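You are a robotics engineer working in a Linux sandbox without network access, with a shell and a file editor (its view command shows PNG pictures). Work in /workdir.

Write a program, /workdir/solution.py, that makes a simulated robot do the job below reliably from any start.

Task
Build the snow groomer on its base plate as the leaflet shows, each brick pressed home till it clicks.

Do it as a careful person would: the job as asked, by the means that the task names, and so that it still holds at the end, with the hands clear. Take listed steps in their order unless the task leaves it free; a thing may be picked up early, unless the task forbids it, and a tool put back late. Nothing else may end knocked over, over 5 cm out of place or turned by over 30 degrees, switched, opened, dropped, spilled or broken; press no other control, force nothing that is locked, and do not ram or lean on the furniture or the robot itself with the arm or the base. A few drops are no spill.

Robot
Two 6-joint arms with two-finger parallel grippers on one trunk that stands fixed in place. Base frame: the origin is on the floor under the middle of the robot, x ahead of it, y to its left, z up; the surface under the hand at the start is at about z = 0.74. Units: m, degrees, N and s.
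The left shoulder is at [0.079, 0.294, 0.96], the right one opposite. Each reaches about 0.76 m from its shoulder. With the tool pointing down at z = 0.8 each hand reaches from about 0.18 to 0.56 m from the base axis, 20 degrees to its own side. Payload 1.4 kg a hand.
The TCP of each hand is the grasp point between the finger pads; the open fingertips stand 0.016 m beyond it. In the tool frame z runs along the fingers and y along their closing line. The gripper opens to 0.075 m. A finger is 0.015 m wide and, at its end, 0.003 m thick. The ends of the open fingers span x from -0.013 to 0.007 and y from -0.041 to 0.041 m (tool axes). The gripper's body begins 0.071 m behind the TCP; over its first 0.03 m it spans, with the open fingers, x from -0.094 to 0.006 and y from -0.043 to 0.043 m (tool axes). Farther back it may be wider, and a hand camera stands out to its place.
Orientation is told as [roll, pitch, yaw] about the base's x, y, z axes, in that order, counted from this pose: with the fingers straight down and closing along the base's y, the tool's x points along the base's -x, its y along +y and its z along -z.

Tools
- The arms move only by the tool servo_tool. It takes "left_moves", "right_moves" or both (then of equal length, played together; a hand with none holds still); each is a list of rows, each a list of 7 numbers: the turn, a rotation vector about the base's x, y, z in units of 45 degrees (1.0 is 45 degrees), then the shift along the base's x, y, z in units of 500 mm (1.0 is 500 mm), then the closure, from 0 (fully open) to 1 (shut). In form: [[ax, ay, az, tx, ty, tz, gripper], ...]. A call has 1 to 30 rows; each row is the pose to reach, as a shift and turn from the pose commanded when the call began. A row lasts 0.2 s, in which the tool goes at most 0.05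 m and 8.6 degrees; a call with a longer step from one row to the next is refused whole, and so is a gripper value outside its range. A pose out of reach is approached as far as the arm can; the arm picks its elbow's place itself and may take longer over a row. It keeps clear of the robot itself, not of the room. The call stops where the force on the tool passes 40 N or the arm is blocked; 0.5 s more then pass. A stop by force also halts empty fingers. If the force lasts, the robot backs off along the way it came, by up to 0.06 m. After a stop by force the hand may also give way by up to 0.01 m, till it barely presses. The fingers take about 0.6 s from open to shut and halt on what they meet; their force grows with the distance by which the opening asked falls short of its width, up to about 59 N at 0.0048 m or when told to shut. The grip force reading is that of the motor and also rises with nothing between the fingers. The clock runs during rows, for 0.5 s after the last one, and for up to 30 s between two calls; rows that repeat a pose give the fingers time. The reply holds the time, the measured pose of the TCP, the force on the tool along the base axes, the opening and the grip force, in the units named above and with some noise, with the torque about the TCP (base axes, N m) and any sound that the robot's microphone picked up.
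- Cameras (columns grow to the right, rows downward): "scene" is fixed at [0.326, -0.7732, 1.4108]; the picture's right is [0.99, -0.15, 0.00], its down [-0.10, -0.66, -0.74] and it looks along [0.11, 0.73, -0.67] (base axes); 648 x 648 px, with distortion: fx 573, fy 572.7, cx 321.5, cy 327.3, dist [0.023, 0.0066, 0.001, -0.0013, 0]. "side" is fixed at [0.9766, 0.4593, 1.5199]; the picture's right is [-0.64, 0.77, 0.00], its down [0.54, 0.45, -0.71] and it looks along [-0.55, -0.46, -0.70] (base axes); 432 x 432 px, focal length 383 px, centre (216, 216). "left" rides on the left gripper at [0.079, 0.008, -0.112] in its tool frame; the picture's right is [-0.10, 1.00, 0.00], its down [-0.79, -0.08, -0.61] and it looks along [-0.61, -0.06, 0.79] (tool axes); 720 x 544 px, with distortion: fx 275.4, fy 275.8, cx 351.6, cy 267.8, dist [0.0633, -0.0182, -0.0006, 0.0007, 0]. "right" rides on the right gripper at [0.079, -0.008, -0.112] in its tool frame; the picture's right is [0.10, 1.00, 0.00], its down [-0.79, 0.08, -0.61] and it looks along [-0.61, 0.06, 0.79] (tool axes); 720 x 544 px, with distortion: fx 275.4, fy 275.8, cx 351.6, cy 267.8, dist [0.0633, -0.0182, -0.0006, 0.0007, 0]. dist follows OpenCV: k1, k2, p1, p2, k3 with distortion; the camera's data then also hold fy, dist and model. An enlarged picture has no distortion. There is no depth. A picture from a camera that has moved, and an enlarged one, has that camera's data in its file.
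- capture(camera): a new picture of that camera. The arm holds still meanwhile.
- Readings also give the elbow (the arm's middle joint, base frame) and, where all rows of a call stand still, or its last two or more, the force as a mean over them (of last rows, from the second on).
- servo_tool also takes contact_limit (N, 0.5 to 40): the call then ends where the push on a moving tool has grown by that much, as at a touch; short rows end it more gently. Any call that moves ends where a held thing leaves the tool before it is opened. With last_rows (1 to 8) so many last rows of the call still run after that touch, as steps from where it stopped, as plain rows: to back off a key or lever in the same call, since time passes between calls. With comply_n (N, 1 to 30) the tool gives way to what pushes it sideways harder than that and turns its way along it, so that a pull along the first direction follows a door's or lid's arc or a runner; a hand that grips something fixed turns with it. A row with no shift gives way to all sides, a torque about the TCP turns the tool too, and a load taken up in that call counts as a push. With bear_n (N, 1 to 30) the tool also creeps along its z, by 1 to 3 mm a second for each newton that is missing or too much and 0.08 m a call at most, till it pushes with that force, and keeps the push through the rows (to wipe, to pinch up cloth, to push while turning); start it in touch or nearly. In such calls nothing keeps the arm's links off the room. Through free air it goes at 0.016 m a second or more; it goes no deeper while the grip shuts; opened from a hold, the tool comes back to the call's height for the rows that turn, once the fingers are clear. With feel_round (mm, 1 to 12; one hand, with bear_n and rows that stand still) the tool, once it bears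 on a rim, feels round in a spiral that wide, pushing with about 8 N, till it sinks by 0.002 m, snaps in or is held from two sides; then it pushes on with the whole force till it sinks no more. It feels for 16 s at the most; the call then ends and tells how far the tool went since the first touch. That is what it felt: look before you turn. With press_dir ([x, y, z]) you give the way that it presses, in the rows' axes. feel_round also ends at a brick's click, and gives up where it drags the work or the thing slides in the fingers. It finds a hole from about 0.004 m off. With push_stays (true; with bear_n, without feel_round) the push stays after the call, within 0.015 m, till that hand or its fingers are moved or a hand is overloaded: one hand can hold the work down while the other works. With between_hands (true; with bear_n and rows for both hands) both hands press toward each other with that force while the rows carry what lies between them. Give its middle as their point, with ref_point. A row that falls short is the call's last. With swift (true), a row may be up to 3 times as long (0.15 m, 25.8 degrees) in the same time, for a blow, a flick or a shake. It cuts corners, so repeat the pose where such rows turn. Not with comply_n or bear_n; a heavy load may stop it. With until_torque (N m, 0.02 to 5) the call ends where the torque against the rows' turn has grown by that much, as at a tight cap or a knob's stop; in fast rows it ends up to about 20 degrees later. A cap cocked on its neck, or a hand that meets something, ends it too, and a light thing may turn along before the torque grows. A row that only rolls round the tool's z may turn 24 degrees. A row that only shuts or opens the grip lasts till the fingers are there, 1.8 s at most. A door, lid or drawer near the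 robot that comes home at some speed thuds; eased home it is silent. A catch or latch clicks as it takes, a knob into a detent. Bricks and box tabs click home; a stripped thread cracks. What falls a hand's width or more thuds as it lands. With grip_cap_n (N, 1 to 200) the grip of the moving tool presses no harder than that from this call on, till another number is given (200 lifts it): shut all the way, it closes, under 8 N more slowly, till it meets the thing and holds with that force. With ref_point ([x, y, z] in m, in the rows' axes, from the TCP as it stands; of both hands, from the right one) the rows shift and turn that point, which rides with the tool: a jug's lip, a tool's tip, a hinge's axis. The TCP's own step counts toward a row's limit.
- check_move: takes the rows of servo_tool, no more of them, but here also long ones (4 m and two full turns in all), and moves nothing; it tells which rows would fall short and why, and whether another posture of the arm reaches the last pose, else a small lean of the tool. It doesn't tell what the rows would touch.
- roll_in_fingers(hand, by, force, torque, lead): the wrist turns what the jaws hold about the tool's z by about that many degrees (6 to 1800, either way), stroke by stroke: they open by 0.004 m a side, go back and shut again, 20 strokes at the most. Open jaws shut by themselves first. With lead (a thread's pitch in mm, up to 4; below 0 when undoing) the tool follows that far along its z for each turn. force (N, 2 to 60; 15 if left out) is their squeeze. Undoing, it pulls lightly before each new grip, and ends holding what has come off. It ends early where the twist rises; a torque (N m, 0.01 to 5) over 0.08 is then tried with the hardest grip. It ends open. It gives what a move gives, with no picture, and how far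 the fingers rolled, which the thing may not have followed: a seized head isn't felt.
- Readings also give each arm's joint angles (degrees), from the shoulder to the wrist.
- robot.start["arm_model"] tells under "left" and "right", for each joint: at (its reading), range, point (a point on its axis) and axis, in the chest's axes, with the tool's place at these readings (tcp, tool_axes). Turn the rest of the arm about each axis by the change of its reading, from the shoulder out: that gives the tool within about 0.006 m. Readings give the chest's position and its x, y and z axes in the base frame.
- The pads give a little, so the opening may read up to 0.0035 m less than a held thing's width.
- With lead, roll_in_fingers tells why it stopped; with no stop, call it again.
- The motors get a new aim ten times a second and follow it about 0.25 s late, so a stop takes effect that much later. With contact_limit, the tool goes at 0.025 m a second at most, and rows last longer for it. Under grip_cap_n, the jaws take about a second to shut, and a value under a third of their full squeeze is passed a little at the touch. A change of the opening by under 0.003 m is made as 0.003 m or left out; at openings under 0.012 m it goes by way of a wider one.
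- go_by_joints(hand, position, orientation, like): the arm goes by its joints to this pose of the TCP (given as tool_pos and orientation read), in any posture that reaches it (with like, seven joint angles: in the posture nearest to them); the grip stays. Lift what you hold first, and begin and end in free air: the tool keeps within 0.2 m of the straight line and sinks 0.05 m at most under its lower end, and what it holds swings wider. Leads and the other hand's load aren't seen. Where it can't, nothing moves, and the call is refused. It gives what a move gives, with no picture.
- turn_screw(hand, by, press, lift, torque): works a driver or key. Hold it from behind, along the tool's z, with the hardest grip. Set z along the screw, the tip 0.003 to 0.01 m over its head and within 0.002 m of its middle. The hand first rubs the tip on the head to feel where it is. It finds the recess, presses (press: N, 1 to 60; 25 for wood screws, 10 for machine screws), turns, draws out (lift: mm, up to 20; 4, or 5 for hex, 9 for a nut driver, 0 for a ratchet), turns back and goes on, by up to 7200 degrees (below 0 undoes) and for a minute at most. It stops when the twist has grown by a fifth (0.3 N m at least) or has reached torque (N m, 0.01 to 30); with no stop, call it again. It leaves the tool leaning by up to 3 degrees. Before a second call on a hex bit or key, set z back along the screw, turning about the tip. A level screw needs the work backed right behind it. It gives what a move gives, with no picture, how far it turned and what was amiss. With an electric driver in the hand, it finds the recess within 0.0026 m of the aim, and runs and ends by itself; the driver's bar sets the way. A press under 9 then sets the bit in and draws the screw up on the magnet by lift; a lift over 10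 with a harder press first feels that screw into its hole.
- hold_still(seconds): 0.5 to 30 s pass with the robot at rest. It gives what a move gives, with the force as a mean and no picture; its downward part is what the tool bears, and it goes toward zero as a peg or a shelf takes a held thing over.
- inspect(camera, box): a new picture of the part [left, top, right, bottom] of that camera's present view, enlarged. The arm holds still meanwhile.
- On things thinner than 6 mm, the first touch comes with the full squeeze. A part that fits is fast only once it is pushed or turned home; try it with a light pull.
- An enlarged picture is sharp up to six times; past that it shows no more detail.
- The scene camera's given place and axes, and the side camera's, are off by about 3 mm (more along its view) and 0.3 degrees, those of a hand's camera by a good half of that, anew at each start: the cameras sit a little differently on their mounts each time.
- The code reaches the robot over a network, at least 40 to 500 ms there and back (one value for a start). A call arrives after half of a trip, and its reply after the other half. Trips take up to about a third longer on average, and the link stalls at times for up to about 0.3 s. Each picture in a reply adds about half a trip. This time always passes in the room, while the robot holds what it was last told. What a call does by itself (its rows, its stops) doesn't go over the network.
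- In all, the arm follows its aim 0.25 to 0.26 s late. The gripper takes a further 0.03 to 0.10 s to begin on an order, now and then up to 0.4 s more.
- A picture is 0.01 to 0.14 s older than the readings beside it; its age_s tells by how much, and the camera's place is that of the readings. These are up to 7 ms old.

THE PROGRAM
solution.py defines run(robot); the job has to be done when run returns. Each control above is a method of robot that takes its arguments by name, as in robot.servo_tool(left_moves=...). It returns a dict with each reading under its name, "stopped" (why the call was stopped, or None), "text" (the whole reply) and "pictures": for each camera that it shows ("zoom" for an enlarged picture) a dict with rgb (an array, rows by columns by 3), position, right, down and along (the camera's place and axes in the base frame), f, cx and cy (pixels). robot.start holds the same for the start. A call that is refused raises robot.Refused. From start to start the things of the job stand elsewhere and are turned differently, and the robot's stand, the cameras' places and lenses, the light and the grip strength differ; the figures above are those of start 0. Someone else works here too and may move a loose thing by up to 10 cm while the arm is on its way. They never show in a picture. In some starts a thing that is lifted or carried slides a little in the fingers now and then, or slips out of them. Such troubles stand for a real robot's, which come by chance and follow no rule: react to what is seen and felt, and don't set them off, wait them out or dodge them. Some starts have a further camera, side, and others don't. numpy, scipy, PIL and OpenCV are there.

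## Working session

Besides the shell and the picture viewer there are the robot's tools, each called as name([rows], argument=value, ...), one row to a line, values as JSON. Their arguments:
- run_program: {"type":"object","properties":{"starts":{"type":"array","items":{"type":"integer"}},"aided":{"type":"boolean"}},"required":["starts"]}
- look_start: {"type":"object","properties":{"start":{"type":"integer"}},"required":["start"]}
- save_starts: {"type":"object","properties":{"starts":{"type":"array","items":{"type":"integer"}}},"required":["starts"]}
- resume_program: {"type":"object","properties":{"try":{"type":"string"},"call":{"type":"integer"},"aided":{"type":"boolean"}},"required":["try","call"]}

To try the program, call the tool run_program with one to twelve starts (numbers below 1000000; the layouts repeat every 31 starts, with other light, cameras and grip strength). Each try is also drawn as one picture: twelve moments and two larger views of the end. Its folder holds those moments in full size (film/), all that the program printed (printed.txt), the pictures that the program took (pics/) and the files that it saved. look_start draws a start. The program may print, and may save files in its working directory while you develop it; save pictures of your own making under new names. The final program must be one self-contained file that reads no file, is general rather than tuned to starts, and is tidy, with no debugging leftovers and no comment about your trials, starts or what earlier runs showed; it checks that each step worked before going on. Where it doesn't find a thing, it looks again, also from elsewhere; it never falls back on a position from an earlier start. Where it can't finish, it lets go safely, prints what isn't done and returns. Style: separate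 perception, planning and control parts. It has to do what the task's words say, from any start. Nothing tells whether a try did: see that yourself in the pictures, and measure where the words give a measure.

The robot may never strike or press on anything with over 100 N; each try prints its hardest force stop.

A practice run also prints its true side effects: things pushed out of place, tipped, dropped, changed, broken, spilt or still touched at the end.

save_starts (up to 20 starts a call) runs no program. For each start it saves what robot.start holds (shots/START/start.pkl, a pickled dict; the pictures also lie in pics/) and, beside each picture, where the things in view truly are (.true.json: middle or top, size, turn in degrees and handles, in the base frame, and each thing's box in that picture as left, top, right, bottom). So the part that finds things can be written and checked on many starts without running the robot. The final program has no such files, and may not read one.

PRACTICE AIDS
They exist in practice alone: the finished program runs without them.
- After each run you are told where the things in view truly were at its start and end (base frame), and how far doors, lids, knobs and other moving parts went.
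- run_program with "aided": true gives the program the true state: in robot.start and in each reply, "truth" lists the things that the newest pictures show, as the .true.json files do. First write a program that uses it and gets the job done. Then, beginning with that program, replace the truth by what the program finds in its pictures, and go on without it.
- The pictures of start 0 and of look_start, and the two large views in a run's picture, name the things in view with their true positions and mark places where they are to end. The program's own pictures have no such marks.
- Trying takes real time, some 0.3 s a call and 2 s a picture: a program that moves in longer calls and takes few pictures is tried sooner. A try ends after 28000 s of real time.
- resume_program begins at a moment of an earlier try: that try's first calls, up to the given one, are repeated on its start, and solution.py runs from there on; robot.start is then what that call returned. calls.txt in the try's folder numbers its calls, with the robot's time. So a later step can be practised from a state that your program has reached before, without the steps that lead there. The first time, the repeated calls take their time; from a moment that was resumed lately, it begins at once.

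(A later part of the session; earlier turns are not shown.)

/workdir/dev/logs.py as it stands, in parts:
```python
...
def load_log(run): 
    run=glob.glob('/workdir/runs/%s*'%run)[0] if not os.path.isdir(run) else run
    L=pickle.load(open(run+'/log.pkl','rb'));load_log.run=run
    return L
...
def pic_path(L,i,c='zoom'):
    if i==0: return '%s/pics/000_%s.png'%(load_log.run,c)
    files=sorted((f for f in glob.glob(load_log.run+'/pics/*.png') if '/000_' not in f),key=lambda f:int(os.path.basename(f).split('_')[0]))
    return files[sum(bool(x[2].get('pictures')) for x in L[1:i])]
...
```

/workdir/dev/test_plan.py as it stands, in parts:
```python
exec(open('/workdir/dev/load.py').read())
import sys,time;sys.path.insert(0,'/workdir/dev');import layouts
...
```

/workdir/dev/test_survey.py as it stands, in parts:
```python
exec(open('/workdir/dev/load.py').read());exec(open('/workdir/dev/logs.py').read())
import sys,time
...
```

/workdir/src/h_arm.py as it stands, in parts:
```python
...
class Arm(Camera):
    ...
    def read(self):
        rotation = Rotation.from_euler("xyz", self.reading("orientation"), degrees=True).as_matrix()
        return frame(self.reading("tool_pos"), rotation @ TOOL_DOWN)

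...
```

```bash
cd /workdir; cat dev/trace.py dev/show.sh dev/build.sh dev/logs.py dev/load.py dev/x_search.py; ls runs/018_start37 | head -30; nproc; free -g
```

```text
# ---- dev-only tracing (appended to the solution in practice builds)
import pickle, time, traceback
TRACE = open('trace.txt', 'w') if __name__ != 'offline' else None
LOG = []
def say(*a):
    print('[%d]' % (len(LOG) - 1), *a, file=TRACE, flush=True)
def fmt(T, n=1): return ' '.join('%.*f' % (n, x) for x in np.r_[T[:3, 3] * 1e3, np.degrees(rotvec(T))])
def tilt_name(g): return '%d/%d%s%s' % (round(np.degrees(np.arcsin(np.clip(-g.pose[2, 0], -1, 1)))), round(g.width * 1e3), 't' * g.touch, 'k' * (not np.allclose(g.pose, g.approach)))
def wrap_method(cls, name, before=None, after=None):
    old = getattr(cls, name) if cls else globals()[name]
    def new(*a, **k):
        if before: before(*a, **k)
        r = old(*a, **k)
        if after: after(r, *a, **k)
        return r
    if cls: setattr(cls, name, new)
    else: globals()[name] = new
def _strip(r): return {k: ({c: {x: y for x, y in p.items() if x != 'rgb'} for c, p in v.items()} if k == 'pictures' else v) for k, v in r.items()}
def _logged(r, self, name, **a):
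    LOG.append((name, a, _strip(r)))
    extra = [x[:110] for x in r['text'].split('\n') if not x.startswith(('left_', 'right_', 'chest', 'time_s', 'right joints', 'left joints', 'taken', 'stops so far', 'stopped in')) and 'has an f, cx' not in x]
    if extra or r['stopped']: say('      ~', {k: v for k, v in a.items() if 'moves' not in k and k != 'press_dir'}, (r['stopped'] or '').split('hand): ')[-1].split('; the comm')[0].replace('the force on the tool changed by as much as was asked', 'contact'), *extra)
wrap_method(Link, '__init__', after=lambda r, self, robot: LOG.append(('start', {}, _strip(robot.start))))
wrap_method(Link, 'call', after=_logged)
wrap_method(Job, 'carry_out', before=lambda self, s: say('STEP', 'drag' if s.brick is None else ('BUILD ' if s.seat else 'relay ') + s.brick.shape.name, [h.name for h in self.hands if h.model is s.hold.arm][0], tilt_name(s.hold.grasp), 'cost %.1f' % s.cost, 'from', np.round((s.brick.pose if s.brick else self.world.plate)[:2, 3], 3), 'to', np.round(s.goal[:2, 3], 3), 't=%.0f' % self.hands[0].link.readings['time_s']))
wrap_method(None, 'fit_near', after=lambda r, view, shape, pose, span, others: say('   near %.2f' % r[1], fmt(inv(pose) @ r[0])))
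wrap_method(None, 'fit_held', after=lambda r, view, shape, held, sure: (gap(held, r[0])[0] > .0007 or gap(held, r[0])[1] > .015 or r[1] < .55) and say('   held %.2f' % r[1], fmt(inv(held) @ r[0])))
_sc = [0]
wrap_method(None, 'fit_model', after=lambda r, view, parts, pose, others=(), span=.006: (_sc.__setitem__(0, r[1]), (span > .004 or r[1] < .6) and say('   model %.2f' % r[1], fmt(inv(pose) @ r[0]))))
wrap_method(Insertion, 'measure', after=lambda r, self, span=0: say('   E', fmt(r), '| off %.2f' % (1e3 * self.offset(r)), 'sc %.2f %.2f' % (self.load.score, _sc[0]), 'F', *self.hand.force))
wrap_method(Arm, 'bear', after=lambda r, self, force, rows, **k: force > 5 and say('   bear', force, k.get('feel_round', ''), 'F', *self.force, 'T', *self.torque, 'dt %.1f' % (r['time_s'] - [x[2]['time_s'] for x in LOG[:-1] if 'time_s' in x[2]][-1]), '' if isinstance(rows, int) else 'turn %.1f %.1f' % tuple(np.degrees(rotvec(rows[-1] @ inv(rows[0])))[:2] * 8 / 7)))
wrap_method(Hand, 'take', after=lambda r, self, pose, grasp, locate: say('   shut %.1f' % (self.opening * 1e3), fmt(inv(grasp.pose) @ inv(r))))
wrap_method(Insertion, 'tamp', before=lambda self: say('   TAMP'))
wrap_method(Insertion, 'run', after=lambda r, self: say('   DONE clicks', self.hand.link.clicks - self.clicks, 'q', np.degrees(self.hand.q).round()))
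wrap_method(World, 'add', after=lambda r, self, finds: say('   found', ', '.join('%s %.2f/%.1f' % (f.shape.name.replace(' brick', ''), f.score, f.shade) for f in finds), '| missing', len(self.missing())))
wrap_method(Job, 'calibrate', after=lambda r, self: [say('CAL', h.name, np.degrees(h.model.values[:9]).round(1).tolist(), (h.model.values[9:] * 1e3).round(1).tolist(), 'tips', h.model.tips is not None, 'table %.4f' % self.world.table) for h in self.hands])
wrap_method(Job, 'compare_shades', after=lambda r, self, views: [say('SHADE', b.shape.colour, b.pose[:2, 3].round(2), '%.2f' % np.median(b.shades), *np.sort(b.shades).round(1)) for b in self.world.lookalikes()])
wrap_method(Mishap, '__init__', before=lambda self, *a: say('MISHAP', *a))
_run = run
def run(robot):
    t = time.process_time()
    try:
        _run(robot)
    except Exception:
        say(traceback.format_exc()); raise
    finally:
        say('END cpu %.0f' % (time.process_time() - t))
        pickle.dump(LOG, open('log.pkl', 'wb'))
#!/bin/bash
# usage: show.sh RUN_START [from [to]]  -- compact trace
f=$(ls -d /workdir/runs/$1*)/trace.txt
awk -F'[][]' -v a=${2:-0} -v b=${3:-99999} '$2+0>=a && $2+0<=b' $f | grep -v "${SKIP:-held 0.[6-9]\|model 0.[6-9]\|near 0.[6-9]}" | sed "s/  */ /g; s/~ {'bear_n': 25, 'feel_round': [0-9]*}/~/; s/the \(left\|right\) tool went since the first touch/went/; s/ | off/ off/; s/ sc / s /" | cut -c1-${W:-130}
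#!/bin/bash
# usage: build.sh [extra files...]   (src + extras -> solution.py)
cd /workdir; cat src/*.py "$@" > solution.py; python3 -m py_compile solution.py
# offline helpers (exec after load.py)
import os,json,glob
def load_log(run): 
    run=glob.glob('/workdir/runs/%s*'%run)[0] if not os.path.isdir(run) else run
    L=pickle.load(open(run+'/log.pkl','rb'));load_log.run=run
    return L
def with_pics(L,i):
    r=dict(L[i][2]);r['pictures']={c:dict(p,rgb=cv2.imread(pic_path(L,i,c))[:,:,::-1].copy()) for c,p in r.get('pictures',{}).items()}
    return r
def pic_path(L,i,c='zoom'):
    if i==0: return '%s/pics/000_%s.png'%(load_log.run,c)
    files=sorted((f for f in glob.glob(load_log.run+'/pics/*.png') if '/000_' not in f),key=lambda f:int(os.path.basename(f).split('_')[0]))
    return files[sum(bool(x[2].get('pictures')) for x in L[1:i])]
def read_pose(r,n): return frame(r[n+'_tool_pos'],Rotation.from_euler('xyz',r[n+'_orientation'],degrees=True).as_matrix()@TOOL_DOWN)
class Replay:
    class Refused(Exception): pass
    class End(BaseException): pass
    def __init__(s,run,stop=None):
        s.L=load_log(run);s.i=0;s.start=with_pics(s.L,0);s.stop=stop or len(s.L)-1
    def __getattr__(s,name):
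        def f(**k):
            if s.i>=s.stop: raise s.End()
            s.i+=1
            assert s.L[s.i][0]==name,(s.i,s.L[s.i][0],name)
            return with_pics(s.L,s.i)
        return f
import glob as _g
for _f in sorted(_g.glob('/workdir/src/*.py'))+['/workdir/dev/tools.py']:
    exec(compile(open(_f).read(),_f,'exec'))
np.set_printoptions(suppress=True,linewidth=200)
class Stop(BaseException): pass
_rng = np.random.default_rng(int(time.time()) % 1000); _trials = [0]
def spiral(R, turns, n=28):
    t = np.arange(1, n + 1) / n; r = R * np.minimum(t * n / 2, 1) * (1 - t) / (1 - 2 / n); a = 2 * np.pi * turns * t
    return np.c_[r * np.cos(a), r * np.sin(a), 0 * t]
def outin(R, turns, n=28):
    t = np.arange(1, n + 1) / n; r = R * np.minimum(t / .85, (1 - t) / .15); a = 2 * np.pi * turns * t
    return np.c_[r * np.cos(a), r * np.sin(a), 0 * t]
PAT = [('in3/3.5', 3, spiral(.0035, 4)), ('in5/5', 5, spiral(.005, 4)), ('in1.5/3', 1.5, spiral(.003, 4)), ('out3/4', 3, outin(.004, 4)), ('none', 4, np.zeros((8, 3)))]
_engage = Insertion.engage
def engage(self):
    hand = self.hand; error = self.measure()
    for k in range(10):
        if _trials[0] >= 30: raise Stop()
        name, F, path = PAT[_trials[0] % len(PAT)]; _trials[0] += 1
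        goal = self.tool_for(UP * (self.HOVER + .001))
        hand.move(between(hand.pose, goal, .8), row_shift=.006); e0 = self.measure(); p0 = self.plate
        drop = UP * (e0[2, 3] - STUD_HEIGHT + F / 2000); miss = self.plate[:3, :3] @ self.place[:3, :3] @ (e0[:3, 3] * [1, 1, 0]) * .5
        rows = [shifted(hand.read, -miss - drop * s) for s in (.6, 1)] + [shifted(hand.read, p - miss - drop) for p in path]
        hand.bear(F, rows); f = hand.force[2]; e1 = self.measure(.005)
        say('TRIAL', name, self.seat.shape.name, 'o0 %.2f o1 %.2f z %.1f F %.1f tilt %.1f plate %.1f' % (1e3 * self.offset(e0), 1e3 * self.offset(e1), 1e3 * e1[2, 3], f, np.degrees(tilt_of(e1)), 1e3 * np.linalg.norm((self.plate - p0)[:2, 3])), 'CLICK' * self.clicked)
        if self.clicked: return True
        if k == 9 and self.offset(e1) < .0005: return True
        hand.play([raised(hand.read, .005), raised(hand.read, .009)]); error = self.measure()
        if error[2, 3] < .0042 and self.offset(error) < .0007:
            say('STUCK'); hand.bear(10, 10); return True
    return _engage(self)
Insertion.engage = engage
Insertion.FEEL = 4
_run2 = run
def run(robot):
    try: _run2(robot)
    except Stop: pass
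calls.txt
film
film.png
log.pkl
pics
printed.txt
solution.py
trace.txt
2
               total        used        free      shared  buff/cache   available
Mem:               3           0           3           0           0           3
Swap:              0           0           0
```

```bash
cd /workdir
grep -n "STEP\|MISHAP\|DONE\|TRIAL\|STUCK" runs/018_start37/trace.txt | cut -c1-150 | awk 'NR>=1' | tail -70
```

```text
21:[55] STEP relay grey 2x4 brick left 10/32 cost 5.5 from [0.45  0.358] to [0.47 0.03] t=116
26:[70] STEP BUILD grey 2x4 brick right -10/32 cost 1.5 from [0.47 0.03] to [-0.08  0.  ] t=157
36:[89] TRIAL in3/3.5 grey 2x4 brick o0 1.12 o1 0.15 z 3.0 F 4.4 tilt 0.8 plate 1.6 
38:[91] STUCK
44:[99]    DONE clicks 1 q [ 11.  67.  44.  65.  80. 109.]
45:[99] STEP relay yellow 2x4 slope right 0/64 cost 4.7 from [ 0.361 -0.262] to [ 0.39 -0.53] t=228
49:[114] STEP BUILD yellow 2x4 slope right 0/64 cost 0.7 from [ 0.39  -0.529] to [0.08 0.  ] t=256
61:[131] TRIAL in5/5 yellow 2x4 slope o0 1.27 o1 1.17 z 3.3 F 6.2 tilt 0.1 plate 0.4 
66:[137] TRIAL in1.5/3 yellow 2x4 slope o0 1.04 o1 1.46 z 3.4 F 4.1 tilt 0.1 plate 0.5 
71:[143] TRIAL out3/4 yellow 2x4 slope o0 0.97 o1 0.58 z 2.2 F 4.6 tilt 0.2 plate 0.2 
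73:[145] STUCK
77:[151]    DONE clicks 1 q [26. 46. 78. 54. 89. 33.]
78:[151] STEP relay black 2x2 slope right 0/32 cost 3.2 from [ 0.397 -0.417] to [ 0.39 -0.41] t=334
83:[166] STEP BUILD black 2x2 slope right 0/32 cost 0.2 from [ 0.391 -0.41 ] to [ 0.032 -0.032] t=359
96:[184] TRIAL none black 2x2 slope o0 1.93 o1 0.42 z 2.1 F 5.8 tilt 0.3 plate 0.4 
99:[186] STUCK
105:[193]    DONE clicks 1 q [26. 61. 52. 65. 90. 34.]
106:[193] STEP relay black 2x2 slope right 45/32 cost 5.8 from [ 0.647 -0.586] to [ 0.51 -0.55] t=413
112:[210] STEP BUILD black 2x2 slope right 0/32 cost 0.2 from [ 0.516 -0.552] to [0.032 0.032] t=443
126:[226] TRIAL in3/3.5 black 2x2 slope o0 1.74 o1 0.49 z 1.3 F 4.6 tilt 1.2 plate 1.3 
128:[228] STUCK
134:[235]    DONE clicks 1 q [19. 52. 69. 57. 89. 27.]
135:[235] STEP BUILD black 2x4 brick right 10/32 cost 0.8 from [ 0.442 -0.276] to [-0.016 -0.032] t=495
147:[253] TRIAL in5/5 black 2x4 brick o0 0.38 o1 0.38 z 2.2 F 4.8 tilt 0.5 plate 0.5 
149:[255] STUCK
153:[261]    DONE clicks 1 q [25. 63. 48. 60. 94. 32.]
154:[261] STEP relay black 2x4 brick left 20/64 cost 4.6 from [0.564 0.066] to [0.47 0.03] t=548
159:[277] STEP BUILD black 2x4 brick right 0/32 cost 0.4 from [0.47  0.029] to [-0.016  0.032] t=582
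171:[298] TRIAL in1.5/3 black 2x4 brick o0 2.43 o1 2.60 z 3.9 F 2.1 tilt 0.3 plate 0.7 
176:[304] TRIAL out3/4 black 2x4 brick o0 2.08 o1 0.87 z 4.2 F 4.4 tilt 0.2 plate 0.2 
183:[310] TRIAL none black 2x4 brick o0 1.10 o1 0.94 z 4.1 F 5.2 tilt 0.3 plate 0.6 
189:[316] TRIAL in3/3.5 black 2x4 brick o0 0.19 o1 1.48 z 4.1 F 3.9 tilt 0.6 plate 0.6 
194:[322] TRIAL in5/5 black 2x4 brick o0 0.38 o1 1.20 z 4.0 F 7.5 tilt 0.4 plate 0.5 
200:[328] TRIAL in1.5/3 black 2x4 brick o0 0.20 o1 0.15 z 2.9 F 2.2 tilt 0.4 plate 0.6 
203:[330] STUCK
207:[336]    DONE clicks 1 q [17. 68. 38. 72. 90. 25.]
208:[336] STEP relay yellow 1x2 brick left 20/16 cost 3.7 from [0.574 0.134] to [0.45 0.05] t=714
213:[352] STEP BUILD yellow 1x2 brick right 0/32 cost 0.0 from [0.451 0.051] to [ 0.024 -0.032] t=747
228:[370] TRIAL out3/4 yellow 1x2 brick o0 2.70 o1 0.86 z -0.7 F 3.1 tilt 0.9 plate 0.5 CLICK
229:[374]    DONE clicks 2 q [26. 62. 46. 70. 89. 34.]
230:[374] STEP relay yellow 1x2 brick right 40/16 cost 4.4 from [0.61  0.016] to [0.45 0.03] t=801
237:[390] STEP BUILD yellow 1x2 brick right 0/32 cost 0.0 from [0.451 0.03 ] to [0.024 0.032] t=827
251:[406] TRIAL none yellow 1x2 brick o0 3.07 o1 1.06 z 5.2 F 4.9 tilt 1.1 plate 0.4 CLICK
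252:[410]    DONE clicks 1 q [19. 53. 61. 64. 89. 27.]
253:[410] STEP BUILD red 2x6 brick right 0/32 cost 0.8 from [ 0.489 -0.436] to [0. 0.] t=862
274:[446] MISHAP the red 2x6 brick touches something on its way in
276:[457] STEP BUILD red 2x6 brick right 0/32 cost 0.8 from [ 0.43  -0.292] to [0. 0.] t=942
296:[492] MISHAP the red 2x6 brick touches something on its way in
298:[501] STEP BUILD red 2x6 brick right 10/32 cost 0.8 from [ 0.429 -0.29 ] to [0. 0.] t=1015
319:[536] MISHAP the red 2x6 brick touches something on its way in
321:[545] STEP BUILD red 2x6 brick right 10/32 cost 0.8 from [ 0.43  -0.289] to [0. 0.] t=1085
340:[580] MISHAP the red 2x6 brick touches something on its way in
342:[589] STEP BUILD red 2x6 brick right 0/32 cost 1.8 from [ 0.432 -0.29 ] to [0. 0.] t=1163
362:[624] MISHAP the red 2x6 brick touches something on its way in
364:[633] STEP BUILD red 2x6 brick right 0/32 cost 1.8 from [ 0.427 -0.291] to [0. 0.] t=1234
371:[643] MISHAP the red 2x6 brick sits in the fingers so that they would meet the model
373:[652] STEP BUILD red 2x6 brick right 10/32 cost 1.8 from [ 0.43  -0.291] to [0. 0.] t=1278
392:[687] MISHAP the red 2x6 brick touches something on its way in
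394:[696] STEP BUILD red 2x6 brick right 10/32 cost 1.8 from [ 0.429 -0.289] to [0. 0.] t=1349
414:[731] MISHAP the red 2x6 brick touches something on its way in
416:[740] STEP BUILD red 2x6 brick right 20/32 cost 2.2 from [ 0.428 -0.29 ] to [0. 0.] t=1427
436:[775] MISHAP the red 2x6 brick touches something on its way in
```

```bash
cd /workdir; SKIP=XXX W=170 dev/show.sh 018_start37 352 446; sed -n 366,372p runs/018_start37/calls.txt | cut -c1-200
```

```text
[352] STEP BUILD yellow 1x2 brick right 0/32 cost 0.0 from [0.451 0.051] to [ 0.024 -0.032] t=747
[356] near 0.85 -1.2 -3.8 1.7 0.2 -0.9 1.0
[358] near 0.82 -1.3 0.6 -0.2 -0.2 0.0 -0.2
[360] shut 31.0 0.5 -0.0 0.1 -0.1 -0.1 -0.0
[362] held 0.81 1.1 0.5 -1.3 0.0 -0.2 0.3
[364] held 0.61 -0.5 0.1 -0.2 0.1 1.5 0.0
[364] model 0.78 -0.3 1.2 -1.1 -0.1 -0.6 -0.3
[364] E 0.8 2.5 23.9 -0.1 0.8 0.6 off 2.68 s 0.61 0.78 F -3.4 -1.1 -0.3
[366] held 0.68 -0.3 -0.2 1.0 -0.1 -0.8 -0.1
[366] E -2.4 -0.3 5.1 -0.2 -0.5 0.1 off 2.46 s 0.68 0.74 F -2.0 -1.3 -0.6
[368] E 2.1 1.7 11.4 -0.0 -0.8 -0.1 off 2.70 s 0.70 0.75 F -4.3 -2.4 0.8
[369] ~ {'bear_n': 3} heard: click, click
[370] held 0.62 0.8 0.2 -0.7 0.5 -0.5 0.1
[370] model 0.77 -0.1 -0.5 -0.6 -0.0 0.3 -0.0
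[370] E 0.8 0.3 -0.7 0.6 -0.6 -0.2 off 0.86 s 0.62 0.77 F -2.3 -0.7 3.1
[370] TRIAL out3/4 yellow 1x2 brick o0 2.70 o1 0.86 z -0.7 F 3.1 tilt 0.9 plate 0.5 CLICK
[374] DONE clicks 2 q [26. 62. 46. 70. 89. 34.]
[374] STEP relay yellow 1x2 brick right 40/16 cost 4.4 from [0.61 0.016] to [0.45 0.03] t=801
[376] near 0.87 21.1 8.3 -4.8 -0.5 0.5 -3.0
[378] near 0.84 -0.2 0.5 -0.1 -0.0 -0.1 0.1
[380] shut 14.8 -1.5 0.1 -1.2 0.3 0.2 0.1
[382] held 0.60 -0.5 -1.0 0.4 -3.8 -0.2 0.4
[384] held 0.62 0.0 1.2 -0.3 0.8 -0.1 -0.1
[385] ~ {'contact_limit': 10} contact
[390] STEP BUILD yellow 1x2 brick right 0/32 cost 0.0 from [0.451 0.03 ] to [0.024 0.032] t=827
[392] near 0.80 2.1 0.6 0.8 -0.4 0.3 -0.3
[394] near 0.79 0.5 0.2 -1.0 -0.1 0.3 -0.0
[396] shut 31.0 0.3 -0.0 -1.0 -0.0 0.3 0.2
[398] held 0.79 -0.8 0.5 -0.2 0.4 -0.5 0.0
[400] held 0.69 -0.0 -0.1 -1.0 -0.3 2.1 -0.2
[400] model 0.80 1.1 -1.0 -1.5 -0.1 -0.5 0.2
[400] E 0.8 0.8 24.4 -0.3 1.6 -0.7 off 1.24 s 0.69 0.80 F 1.8 0.4 0.0
[402] held 0.68 -0.7 -0.1 1.7 -0.1 -1.6 -0.1
[402] E -0.2 -0.2 5.6 -0.2 -0.9 -0.3 off 0.31 s 0.68 0.77 F -1.4 -1.3 0.3
[404] E 2.7 1.5 10.0 0.4 -1.5 0.1 off 3.07 s 0.66 0.76 F -5.3 -1.9 0.4
[405] ~ {'bear_n': 4} heard: click
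[406] model 0.79 0.3 -0.3 -0.4 0.0 0.0 -0.0
[406] E 0.8 0.7 5.2 0.3 -1.0 0.3 off 1.06 s 0.65 0.79 F 3.5 0.5 4.9
[406] TRIAL none yellow 1x2 brick o0 3.07 o1 1.06 z 5.2 F 4.9 tilt 1.1 plate 0.4 CLICK
[410] DONE clicks 1 q [19. 53. 61. 64. 89. 27.]
[410] STEP BUILD red 2x6 brick right 0/32 cost 0.8 from [ 0.489 -0.436] to [0. 0.] t=862
[412] near 0.83 -5.6 -13.5 -5.0 -0.6 1.1 -1.9
[414] near 0.84 -0.8 -2.3 -0.3 -0.0 0.3 -0.3
[416] shut 30.8 1.4 0.1 0.3 0.2 0.1 0.2
[418] held 0.82 0.5 0.2 0.6 -0.2 -0.5 -0.2
[421] model 0.69 -1.3 1.4 -0.1 -0.0 -0.4 -0.0
[421] E -0.4 -1.9 33.6 0.5 -0.0 -0.3 off 2.05 s 0.75 0.69 F 3.3 2.6 0.0
[423] E -2.8 -2.4 30.7 0.2 0.2 0.7 off 4.11 s 0.75 0.66 F -0.5 -1.0 -0.6
[424] ~ {'contact_limit': 10} contact
[425] ~ {'contact_limit': 18} contact heard: pop
[427] E -1.6 -0.6 30.8 0.2 0.1 0.2 off 1.87 s 0.76 0.67 F 1.0 0.5 -1.7
[429] E -3.2 -2.2 32.2 -0.0 -0.0 -0.0 off 3.83 s 0.75 0.66 F -4.2 -1.5 -0.5
[430] ~ {'contact_limit': 10} contact
[433] E -1.8 -1.4 20.0 -0.1 0.4 -0.1 off 2.38 s 0.75 0.66 F -5.2 -1.6 0.9
[435] E -4.9 -1.6 26.8 -0.6 -0.2 -0.4 off 5.43 s 0.75 0.66 F -4.9 -2.0 -0.9
[436] ~ {'contact_limit': 10} contact
[439] E -2.2 -1.7 20.2 0.1 0.0 0.3 off 2.99 s 0.75 0.66 F -4.4 -2.1 1.0
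[441] E -0.4 -1.5 21.8 -0.2 -0.4 0.1 off 1.57 s 0.75 0.66 F 5.3 3.3 -2.1
[442] ~ {'contact_limit': 10} contact
[443] ~ {'contact_limit': 18} contact
[445] E -3.7 -1.6 30.5 -0.3 0.6 -0.2 off 4.14 s 0.75 0.66 F -4.0 -2.0 -1.0
[446] MISHAP the red 2x6 brick touches something on its way in
366 783.6 s inspect
367 785.2 s servo_tool
368 785.6 s inspect
369 793.0 s servo_tool
370 793.4 s inspect
371 796.8 s servo_tool
372 797.9 s servo_tool
```

```bash
cd /workdir; cat dev/mosaic.py dev/tools.py | head -70; cat > /tmp/m.py <<'E'
import sys
exec(open('/workdir/dev/load.py').read()); import pickle; exec(open('/workdir/dev/logs.py').read())
L=load_log(sys.argv[1]); ims=[]
for i in map(int,sys.argv[2:]):
    c=list(L[i][2]['pictures'])[0]
    im=cv2.imread(pic_path(L,i,c)); im=cv2.resize(im,(540,408)); cv2.putText(im,str(i),(5,25),0,0.8,(0,255,255),2); ims.append(im)
while len(ims)%3: ims.append(0*ims[0])
cv2.imwrite('/tmp/m.png',np.vstack([np.hstack(ims[i:i+3]) for i in range(0,len(ims),3)]))
E
cp /tmp/m.py dev/pics.py; python3 dev/pics.py 018_start37 368 370 402 404 406 421
```

```text
import cv2,json,glob,numpy as np
F=1700;W,H=3800,1900;CX,CY=1900,1700
M=np.zeros((H,W,3),np.uint8)
for f in sorted(glob.glob('runs/006_start8/pics/*zoom.png')):
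    j=json.load(open(f[:-3]+'json'));im=cv2.imread(f)
    s=F/j['f']
    A=np.array([[s,0,CX-s*j['cx']],[0,s,CY-s*j['cy']]])
    w=cv2.warpAffine(im,A,(W,H),flags=cv2.INTER_CUBIC);m=cv2.warpAffine(np.ones(im.shape[:2],np.float32),A,(W,H))>0.999
    m=cv2.erode(m.astype(np.uint8),np.ones((5,5)))>0
    M[m]=w[m]
M=M[::-1,::-1]
cv2.imwrite('view/mosaic.png',M)
cv2.imwrite('view/mosaic_s.png',cv2.resize(M,None,fx=.4,fy=.4,interpolation=cv2.INTER_AREA))
# dev-only helpers, appended to experiments
import pickle
NAMES={'light blue base plate':BASE_PLATE,'yellow two-by-four sloped brick':YELLOW_SLOPE,'grey two-by-four brick':GREY_2X4,'black two-by-two sloped brick':BLACK_SLOPE,'black two-by-four brick':BLACK_2X4,'red two-by-six brick':RED_2X6,'yellow one-by-two brick':YELLOW_1X2,'white two-by-four brick':WHITE_2X4,'red two-by-four sloped brick':RED_SLOPE,'red two-by-four building plate':RED_PLATE,'orange round brick':ORANGE_ROUND,'grey round brick':GREY_ROUND}
def true_pose(t):
    s=NAMES[t['name']]
    yaw=np.radians(t['yaw'])+(0 if s.form=='slope' or s is BASE_PLATE else np.pi/2)
    return s,upright(*t['centre'][:2],t['foot_top_z'][0],yaw)
def overlay(view,items,others=(),k=2,crop=None):
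    im=cv2.resize(view.rgb[:,:,::-1],None,fx=k,fy=k,interpolation=cv2.INTER_CUBIC)
    im=(255*(im/255.)**.7).astype(np.uint8);allp=[]
    for i,(parts,pose) in enumerate(items):
        oth=list(others)+[(s,p2@p) for j,(pp,p2) in enumerate(items) if j!=i for s,p in pp]
        e=Edges(view,parts,pose,oth)
        u=(view.project(apply(pose,e.points))+.5)*k-.5;allp.append(u)
        for x in u: cv2.circle(im,tuple(np.round(x*8).astype(int)),6,[(0,255,0),(255,0,255),(0,255,255)][i%3],-1,cv2.LINE_AA,3)
    if crop is not None and len(allp[-1]):
        c=allp[-1].mean(0).astype(int);im=cv2.getRectSubPix(im,crop,(float(c[0]),float(c[1])))
    return im
def fmt(T): return np.r_[T[:3,3]*1e3,np.degrees(rotvec(T))].round(2).tolist()
LOG=[]
_init=Link.__init__
def _start(self,robot):
    _init(self,robot);LOG.append(('start',{},dict(robot.start)))
Link.__init__=_start
_call=Link.call
def _logged(self,name,**a):
    r=_call(self,name,**a)
    extra=[x for x in r['text'].split('\n') if not x.startswith(('left_','right_','chest','time_s','right joints','left joints','taken','stops so far','stopped in')) and 'has an f, cx' not in x]
    if extra or r['stopped']: print('   [%d]'%len(LOG),(r['stopped'] or '').split('hand): ')[-1].split('; the comm')[0],*extra)
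    LOG.append((name,a,{k:v for k,v in r.items()}))
    return r
Link.call=_logged
def save_log(): pickle.dump(LOG,open('log.pkl','wb'))
def tool_pose(p,yaw,pitch=0,roll=0): return frame(p,Rotation.from_euler('xyz',[roll,pitch,yaw],degrees=True).as_matrix()@TOOL_DOWN)
def truths(link):
    t=link.readings['truth'];t=t['things'] if isinstance(t,dict) else t
    return [true_pose(x) for x in t]
```

View /tmp/m.png

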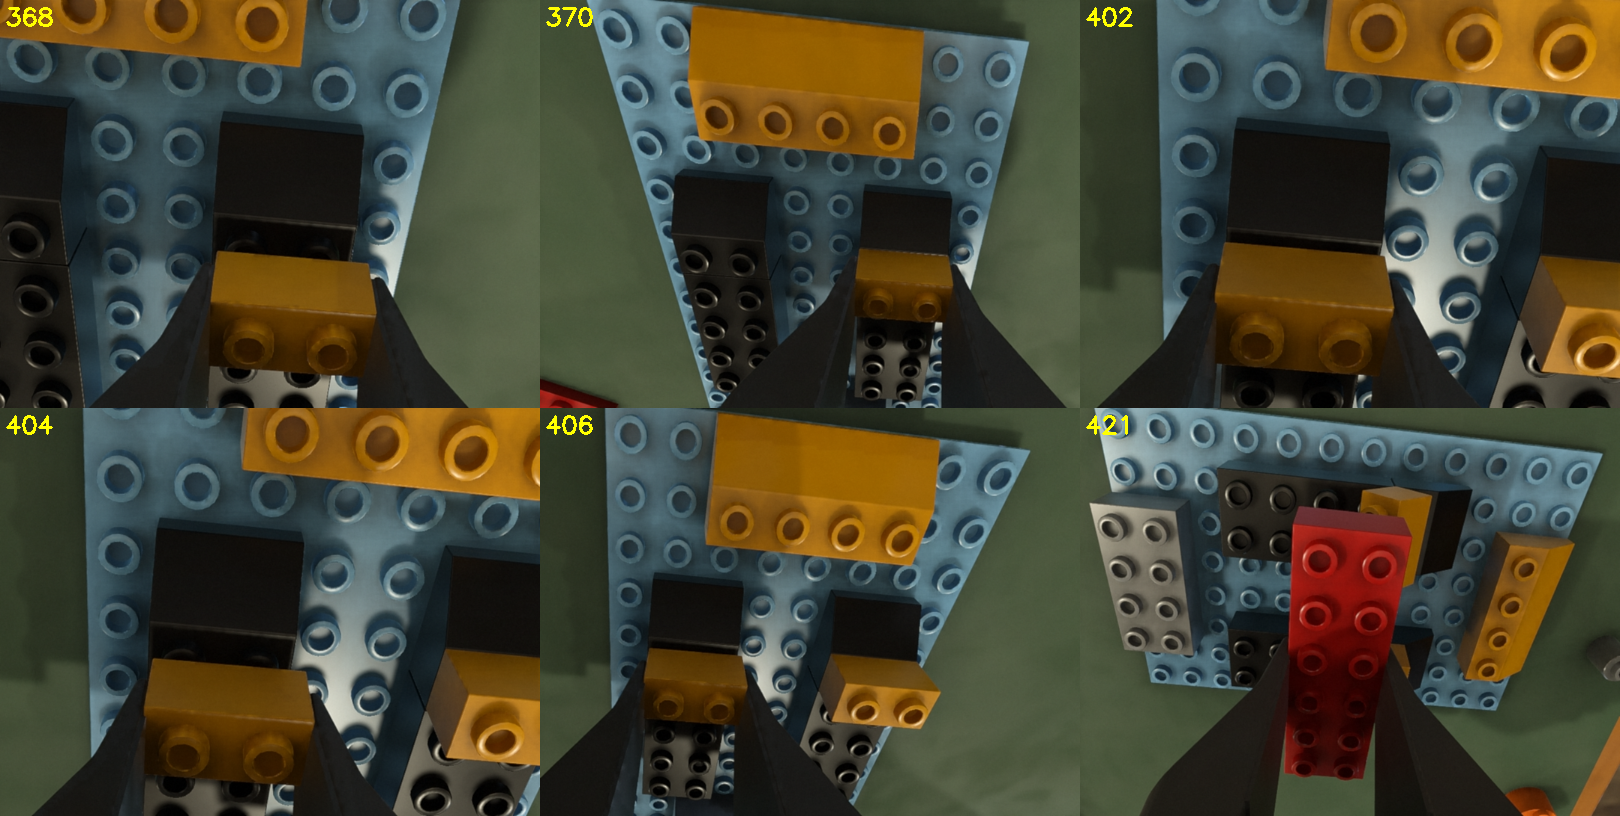

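```bash
cd /workdir; for r in 018_start37 018_start53 018_start36; do echo == $r; grep  "BUILD\|heard\|MISHAP" runs/$r/trace.txt | sed 's/cost.*//; s/  */ /g' | cut -c1-110 | head -50; done
```

```text
== 018_start37
[70] STEP BUILD grey 2x4 brick right -10/32 
[95] ~ {'bear_n': 30} heard: click
[114] STEP BUILD yellow 2x4 slope right 0/64 
[147] ~ {'bear_n': 30} heard: click
[166] STEP BUILD black 2x2 slope right 0/32 
[189] ~ {'bear_n': 30} heard: click
[191] ~ {} heard: pop
[210] STEP BUILD black 2x2 slope right 0/32 
[231] ~ {'bear_n': 30} heard: click
[232] ~ {} heard: pop
[235] STEP BUILD black 2x4 brick right 10/32 
[257] ~ {'bear_n': 30} heard: click
[277] STEP BUILD black 2x4 brick right 0/32 
[332] ~ {'bear_n': 30} heard: click
[352] STEP BUILD yellow 1x2 brick right 0/32 
[369] ~ {'bear_n': 3} heard: click, click
[390] STEP BUILD yellow 1x2 brick right 0/32 
[405] ~ {'bear_n': 4} heard: click
[410] STEP BUILD red 2x6 brick right 0/32 
[425] ~ {'contact_limit': 18} contact heard: pop
[446] MISHAP the red 2x6 brick touches something on its way in
[457] STEP BUILD red 2x6 brick right 0/32 
[492] MISHAP the red 2x6 brick touches something on its way in
[501] STEP BUILD red 2x6 brick right 10/32 
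[536] MISHAP the red 2x6 brick touches something on its way in
[545] STEP BUILD red 2x6 brick right 10/32 
[580] MISHAP the red 2x6 brick touches something on its way in
[589] STEP BUILD red 2x6 brick right 0/32 
[624] MISHAP the red 2x6 brick touches something on its way in
[633] STEP BUILD red 2x6 brick right 0/32 
[643] MISHAP the red 2x6 brick sits in the fingers so that they would meet the model
[652] STEP BUILD red 2x6 brick right 10/32 
[687] MISHAP the red 2x6 brick touches something on its way in
[696] STEP BUILD red 2x6 brick right 10/32 
[731] MISHAP the red 2x6 brick touches something on its way in
[740] STEP BUILD red 2x6 brick right 20/32 
[775] MISHAP the red 2x6 brick touches something on its way in
== 018_start53
[55] STEP BUILD grey 2x4 brick left 20/32 
[75] ~ {'bear_n': 30} heard: click
[79] STEP BUILD yellow 2x4 slope right 10/64 
[108] ~ {'bear_n': 30} heard: click
[112] STEP BUILD black 2x2 slope right 0/32 
[145] ~ {'bear_n': 30} heard: click
[147] ~ {} heard: pop
[164] STEP BUILD black 2x2 slope right 0/32 
[187] ~ {'bear_n': 30} heard: click
[191] STEP BUILD black 2x4 brick right 0/32 
[219] ~ {'bear_n': 30} heard: click
[223] STEP BUILD black 2x4 brick right 10/32 
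[251] ~ {'bear_n': 30} heard: click
[271] STEP BUILD yellow 1x2 brick right 0/32 
[287] ~ {'bear_n': 5} heard: click
[308] STEP BUILD yellow 1x2 brick right 0/32 
[336] ~ {'bear_n': 4} heard: click
[341] STEP BUILD red 2x6 brick right 10/32 
[363] ~ {'bear_n': 30} heard: click
[383] STEP BUILD red 2x6 brick right 10/25t 
[410] ~ {'bear_n': 30} heard: click
[414] STEP BUILD white 2x4 brick right 0/64 
[442] ~ {'bear_n': 30} heard: click, pop
[446] STEP BUILD red 2x4 plate right 10/32 
[466] ~ {'bear_n': 30} heard: click, click
[485] STEP BUILD red 2x4 slope right 10/64 
[509] ~ {'bear_n': 30} heard: click
[513] STEP BUILD grey round brick right 20/16 
== 018_start36
[68] STEP BUILD grey 2x4 brick right 0/32 
[89] ~ {'bear_n': 30} heard: click
[93] STEP BUILD yellow 2x4 slope right 10/64 
[132] ~ {'bear_n': 30} heard: click
[136] STEP BUILD black 2x2 slope right 10/32 
[168] ~ {'bear_n': 30} heard: click
[189] STEP BUILD black 2x2 slope right 0/32 
[220] ~ {'bear_n': 10} heard: click
[224] STEP BUILD black 2x4 brick right 10/32 
[252] ~ {'bear_n': 30} heard: click
[271] STEP BUILD black 2x4 brick right 0/32 
[301] ~ {'bear_n': 30} heard: click, pop
[302] ~ {} heard: click
[305] STEP BUILD yellow 1x2 brick right 0/32 
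[333] ~ {'bear_n': 1.5} heard: click, pop, click
[354] STEP BUILD yellow 1x2 brick right 0/32 
[357] MISHAP the yellow 1x2 brick isn't where it was
[361] STEP BUILD yellow 1x2 brick right -10/32 
[490] ~ {'bear_n': 25, 'feel_round': 4} it sank and bears again, or is held from two sides the right tool went
[506] STEP BUILD red 2x6 brick right 10/32 
```

```bash
cd /workdir; grep -h "MISHAP" runs/01[4-8]*/trace.txt | sed 's/^\[[0-9]*\] //; s/the [a-z]* [0-9x]* *\(brick\|slope\|plate\|round brick\)/B/; s/left\|right/H/' | sort | uniq -c | sort -rn; grep -c STEP runs/01[4-8]*/trace.txt; grep "left the tool\|thud" runs/01[4-8]*/trace.txt | cut -c1-200; grep -h "heard" runs/01[4-8]*/trace.txt | sed 's/.*heard: //' | sort | uniq -c; cat runs/018_start53/printed.txt | tail; ls runs/018_start53
```

```text
     65 MISHAP something is in the way of B
     11 MISHAP B isn't where it was
      8 MISHAP B touches something on its way in
      4 MISHAP the H hand didn't come down on the face that it aimed at
      1 MISHAP the H hand shut at 0 mm instead of 25 mm
      1 MISHAP B sits in the fingers so that they would meet the model
      1 MISHAP B doesn't go onto its studs
runs/014_start34/trace.txt:1
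runs/015_start34/trace.txt:0
runs/015_start51/trace.txt:0
runs/015_start53/trace.txt:0
runs/016_start34/trace.txt:3
runs/016_start53/trace.txt:19
runs/017_start34/trace.txt:5
runs/017_start36/trace.txt:1
runs/017_start43/trace.txt:8
runs/017_start51/trace.txt:16
runs/018_start32/trace.txt:14
runs/018_start34/trace.txt:10
runs/018_start36/trace.txt:15
runs/018_start37/trace.txt:24
runs/018_start40/trace.txt:15
runs/018_start53/trace.txt:19
runs/014_start34/trace.txt:[120]       ~ {}  heard: thud
     64 click
      4 click, click
      4 click, pop
      4 click, pop, click
      1 click, pop, click, pop
     10 pop
      1 pop, click
      1 thud
calls.txt
film
film.png
log.pkl
pics
printed.txt
solution.py
trace.txt
```

```bash
cd /workdir; grep -h "held" runs/01[5-8]*/trace.txt | awk '{d=sqrt($4*$4+$5*$5+$6*$6); a=sqrt($7*$7+$8*$8+$9*$9); if (d>2.5||a>5) print}' | head -50; grep "feel_round" runs/017*/trace.txt | sed 's/  */ /g; s/runs.//; s/trace.txt//; s/bear_n.: 25, .feel_round//' | cut -c1-250 | head -40
```

```text
[328]       ~ {'bear_n': 20, 'feel_round': 3} it sank and bears again, or is held from two sides the right tool went since the first touch: [0.0, 0.0015, -0.0042] heard: click
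[424]    held 0.76 -2.3 0.6 1.1 0.3 -0.4 0.4
[66]       ~ {'bear_n': 25, 'feel_round': 8} it sank and bears again, or is held from two sides the left tool went since the first touch: [0.0026, -0.0043, -0.0041] heard: click
[129]       ~ {'bear_n': 25, 'feel_round': 12} it sank and bears again, or is held from two sides the right tool went since the first touch: [0.0001, 0.0006, -0.0028] heard: click
[163]       ~ {'bear_n': 25, 'feel_round': 12} it sank and bears again, or is held from two sides the right tool went since the first touch: [0.0002, 0.0001, -0.0029] heard: click
[102]       ~ {'bear_n': 25, 'feel_round': 8} it sank and bears again, or is held from two sides the left tool went since the first touch: [-0.0022, 0.001, -0.0042] heard: click
[163]       ~ {'bear_n': 25, 'feel_round': 5} it sank and bears again, or is held from two sides the right tool went since the first touch: [-0.0004, -0.0007, -0.0041] heard: click
[182]       ~ {'bear_n': 25, 'feel_round': 12} it sank and bears again, or is held from two sides the right tool went since the first touch: [0.0007, 0.0003, -0.0042] heard: click
[289]       ~ {'bear_n': 25, 'feel_round': 8} it sank and bears again, or is held from two sides the left tool went since the first touch: [0.001, 0.0021, -0.0043] heard: click
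[352]       ~ {'bear_n': 25, 'feel_round': 12} it sank and bears again, or is held from two sides the right tool went since the first touch: [-0.0082, -0.0018, -0.0035] heard: pop, click
[197]    held 0.79 0.2 -0.2 3.3 0.3 -0.1 -0.1
[265]       ~ {'bear_n': 25, 'feel_round': 4} it sank and bears again, or is held from two sides the left tool went since the first touch: [0.0047, -0.0052, -0.003] heard: click, pop, click
[367]    held 0.71 -2.0 -0.4 1.9 -0.8 0.5 -0.4
[490]       ~ {'bear_n': 25, 'feel_round': 4} it sank and bears again, or is held from two sides the right tool went since the first touch: [-0.0006, 0.0017, 0.0002] heard: click, pop, click, pop
[251]       ~ {'bear_n': 25, 'feel_round': 4} it sank and bears again, or is held from two sides the right tool went since the first touch: [0.0003, 0.0013, -0.0037] heard: click
[301]    held 0.74 1.0 -0.6 2.3 -0.6 -0.8 -0.5
[521]    held 0.54 0.3 2.0 -2.2 -2.6 1.5 0.3
[571]    held 0.56 1.6 1.9 -1.2 0.4 -1.5 0.0
017_start34/:[66] ~ {'': 8} it sank and bears again, or is held from two sides the left tool went since the first touch: [0.0026, -0.0043, -0.0041] heard: click
017_start34/:[105] ~ {'': 5} the right tool went since the first touch: [-0.002, 0.0054, -0.0029]
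017_start34/:[129] ~ {'': 12} it sank and bears again, or is held from two sides the right tool went since the first touch: [0.0001, 0.0006, -0.0028] heard: click
017_start34/:[152] ~ {'': 8} the right tool went since the first touch: [-0.0108, 0.0026, -0.0036]
017_start43/:[123] ~ {'': 8} the right tool went since the first touch: [-0.0028, -0.0011, -0.0036]
017_start43/:[144] ~ {'': 5} the right tool went since the first touch: [-0.0019, 0.0051, -0.0027]
017_start43/:[163] ~ {'': 12} it sank and bears again, or is held from two sides the right tool went since the first touch: [0.0002, 0.0001, -0.0029] heard: click
017_start43/:[180] ~ {'': 8} the right tool went since the first touch: [-0.0009, 0.0039, -0.0001]
017_start43/:[185] ~ {'': 5} the right tool went since the first touch: [-0.0065, 0.0047, -0.004]
017_start43/:[192] ~ {'': 12} the right tool went since the first touch: [-0.0045, 0.0032, 0.0006]
017_start51/:[102] ~ {'': 8} it sank and bears again, or is held from two sides the left tool went since the first touch: [-0.0022, 0.001, -0.0042] heard: click
017_start51/:[122] ~ {'': 5} the left tool went since the first touch: [-0.0022, -0.0017, 0.0014]
017_start51/:[133] ~ {'': 12} the left tool went since the first touch: [-0.0035, -0.0016, 0.0007]
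017_start51/:[142] ~ {'': 8} the left tool went since the first touch: [0.0006, -0.002, -0.004]
017_start51/:[163] ~ {'': 5} it sank and bears again, or is held from two sides the right tool went since the first touch: [-0.0004, -0.0007, -0.0041] heard: click
017_start51/:[182] ~ {'': 12} it sank and bears again, or is held from two sides the right tool went since the first touch: [0.0007, 0.0003, -0.0042] heard: click
017_start51/:[205] ~ {'': 8} the right tool went since the first touch: [-0.0013, 0.0078, -0.0027]
017_start51/:[251] ~ {'': 5} the right tool went since the first touch: [-0.0011, 0.0002, 0.0003]
017_start51/:[262] ~ {'': 12} the right tool went since the first touch: [0.0007, -0.0025, -0.0042]
017_start51/:[289] ~ {'': 8} it sank and bears again, or is held from two sides the left tool went since the first touch: [0.001, 0.0021, -0.0043] heard: click
017_start51/:[329] ~ {'': 5} the right tool went since the first touch: [0.0058, -0.0011, -0.004]
017_start51/:[352] ~ {'': 12} it sank and bears again, or is held from two sides the right tool went since the first touch: [-0.0082, -0.0018, -0.0035] heard: pop, click
017_start51/:[394] ~ {'': 8} the left tool went since the first touch: [0.0019, 0.0062, -0.0027]
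```

```bash
cd /workdir; grep -A3 "feel_round" runs/017_start51/trace.txt | grep -v "held\|^--" | sed 's/  */ /g; s/bear_n.: 25, .feel_round//; s/the \(left\|right\) tool went since the first touch//; s/it sank and bears again, or is held from two sides/SANK/' | cut -c1-140 | head -60; python3 - <<'E'
import pickle
L=pickle.load(open('/workdir/runs/017_start51/log.pkl','rb'))
print(L[205][2]['text']); print(L[205][2].keys())
E
```

```text
[102] bear 25 8 F 3.0 -2.1 3.8 T 0.15 0.11 -0.01 dt 7.4 
[106] DONE clicks 1 q [31. 46. 80. 56. 88. 30.]
[106] STEP BUILD yellow 2x4 slope left 10/64 cost 1.3 from [0.49 0.328] to [0.08 0. ] t=221
[122] ~ {'': 5} : [-0.0022, -0.0017, 0.0014]
[122] bear 25 5 F 3.9 -4.4 10.2 T 0.12 0.18 0.03 dt 17.9 
[123] E 2.2 -1.5 6.0 2.8 -2.7 -0.0 | off 2.63 sc 0.79 0.83 F 3.9 -4.4 10.2
[126] E -11.7 -12.2 5.7 0.1 0.4 0.9 | off 17.30 sc 0.79 0.83 F 0.3 0.4 -0.8
[133] ~ {'': 12} : [-0.0035, -0.0016, 0.0007]
[133] bear 25 12 F 4.0 -4.7 11.4 T -0.02 0.12 0.05 dt 18.1 
[134] E 0.2 -1.9 5.5 2.9 -3.0 -0.2 | off 1.89 sc 0.80 0.84 F 4.0 -4.7 11.4
[137] E -10.3 -7.7 5.7 -0.0 0.5 2.1 | off 13.78 sc 0.79 0.84 F 0.2 0.7 -2.0
[142] ~ {'': 8} : [0.0006, -0.002, -0.004]
[142] bear 25 8 F -6.1 2.6 9.9 T -0.04 -0.15 -0.02 dt 18.1 
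[143] E 0.2 0.1 0.4 -0.2 -1.4 0.0 | off 0.25 sc 0.81 0.86 F -6.1 2.6 9.9
[144] bear 30 F -5.6 1.6 28.3 T 0.03 -0.51 -0.03 dt 3.5 turn 0.0 0.0
[163] bear 25 5 F -1.5 -1.2 2.8 T -0.08 0.01 0.0 dt 12.0 
[167] DONE clicks 1 q [ 45. 42. 87. 53. 89. -38.]
[167] STEP BUILD black 2x2 slope right 20/32 cost 2.5 from [ 0.618 -0.338] to [0.032 0.032] t=367
[182] bear 25 12 F 2.9 0.2 4.1 T -0.02 0.04 -0.01 dt 7.2 
[186] DONE clicks 1 q [ 34. 38. 93. 38. 75. -48.]
[186] STEP BUILD black 2x4 brick right 0/32 cost 0.2 from [ 0.447 -0.243] to [-0.016 -0.032] t=399
[205] ~ {'': 8} : [-0.0013, 0.0078, -0.0027]
[205] bear 25 8 F -3.8 1.4 11.6 T 0.04 -0.24 0.07 dt 18.2 
[206] E 0.2 0.0 0.3 -0.7 0.3 -0.2 | off 0.24 sc 0.49 0.72 F -3.8 1.4 11.6
[251] ~ {'': 5} : [-0.0011, 0.0002, 0.0003]
[251] bear 25 5 F -1.1 -3.9 8.0 T 0.2 -0.09 0.01 dt 18.0 
[252] E 1.3 -2.4 4.4 0.8 2.5 0.3 | off 2.82 sc 0.51 0.67 F -1.1 -3.9 8.0
[262] ~ {'': 12} : [0.0007, -0.0025, -0.0042]
[262] bear 25 12 F 0.9 2.7 21.6 T 0.44 0.03 0.01 dt 18.6 
[263] E -0.0 0.1 0.2 0.3 0.5 -0.1 | off 0.13 sc 0.49 0.66 F 0.9 2.7 21.6
[289] bear 25 8 F 0.5 -3.3 4.0 T 0.01 -0.04 -0.04 dt 7.7 
[293] DONE clicks 1 q [ 51. 52. 66. 65. 88. -42.]
[293] STEP relay yellow 1x2 brick left 30/32 cost 4.0 from [0.627 0.13 ] to [ 0.53 -0.07] t=601
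[329] ~ {'': 5} : [0.0058, -0.0011, -0.004]
[329] bear 25 5 F -2.3 1.3 17.3 T 0.2 -0.16 -0.02 dt 18.7 
[330] E 0.1 -0.0 0.5 -1.1 -0.1 0.0 | off 0.11 sc 0.62 0.68 F -2.3 1.3 17.3
[352] bear 25 12 F 3.2 3.5 3.2 T -0.14 0.15 0.04 dt 18.8 
[356] DONE clicks 1 q [38. 50. 68. 63. 89. 42.]
[356] STEP relay red 2x6 brick left 20/32 cost 5.4 from [0.614 0.282] to [0.57 0.29] t=731
[394] ~ {'': 8} : [0.0019, 0.0062, -0.0027]
[394] bear 25 8 F -3.4 0.1 9.0 T -0.01 -0.21 -0.07 dt 18.4 
[395] model 0.35 6.7 3.5 -1.4 0.1 0.4 -0.5
[395] E 16.0 0.1 0.5 0.1 1.6 0.0 | off 16.02 sc 0.81 0.35 F -3.4 0.1 9.0
time_s: 441.1
left_tool_pos: [0.2707, 0.3961, 1.001]
left_orientation: [-0.7, -12.8, 25.0]
left_contact_force: [-0.4, 0.1, 0.4]
left_mean force: [0.04, -0.04, -0.03]
left_wrist_torque: [-0.01, -0.01, 0.04]
left_opening: 0.0747
left_grasp_force: 0.0
left_joint angles: [-25.0, -10.8, 0.0, 108.7, 69.3, 89.3, 0.1]
left_elbow: [0.033, 0.2882, 1.2192]
right_tool_pos: [0.3486, 0.0125, 0.7727]
right_orientation: [2.1, 2.4, 83.3]
right_contact_force: [-3.8, 1.4, 11.6]
right_mean force: [-0.79, -0.11, 9.1]
right_wrist_torque: [0.04, -0.24, 0.07]
right_opening: 0.0307
right_grasp_force: 50.8
right_joint angles: [50.3, 56.7, 0.0, 68.9, 57.5, 89.5, -32.9]
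right_elbow: [0.214, -0.1151, 1.1051]
right joints allow a turn about the tool's z of: [160.0, -80.0]
the right tool went since the first touch: [-0.0013, 0.0078, -0.0027]
chest position: [-0.0002, 0.0, 0.9599]
chest axes: [[1.0, 0.0, 0.0002], [0.0, 1.0, 0.0], [-0.0002, 0.0, 1.0]]
dict_keys(['stopped', 'text', 'time_s', 'left_tool_pos', 'left_orientation', 'left_contact_force', 'left_mean force', 'left_wrist_torque', 'left_opening', 'left_grasp_force', 'left_joint angles', 'left_elbow', 'right_tool_pos', 'right_orientation', 'right_contact_force', 'right_mean force', 'right_wrist_torque', 'right_opening', 'right_grasp_force', 'right_joint angles', 'right_elbow', "right joints allow a turn about the tool's z of", 'the right tool went since the first touch', 'chest position', 'chest axes', 'pictures'])
```

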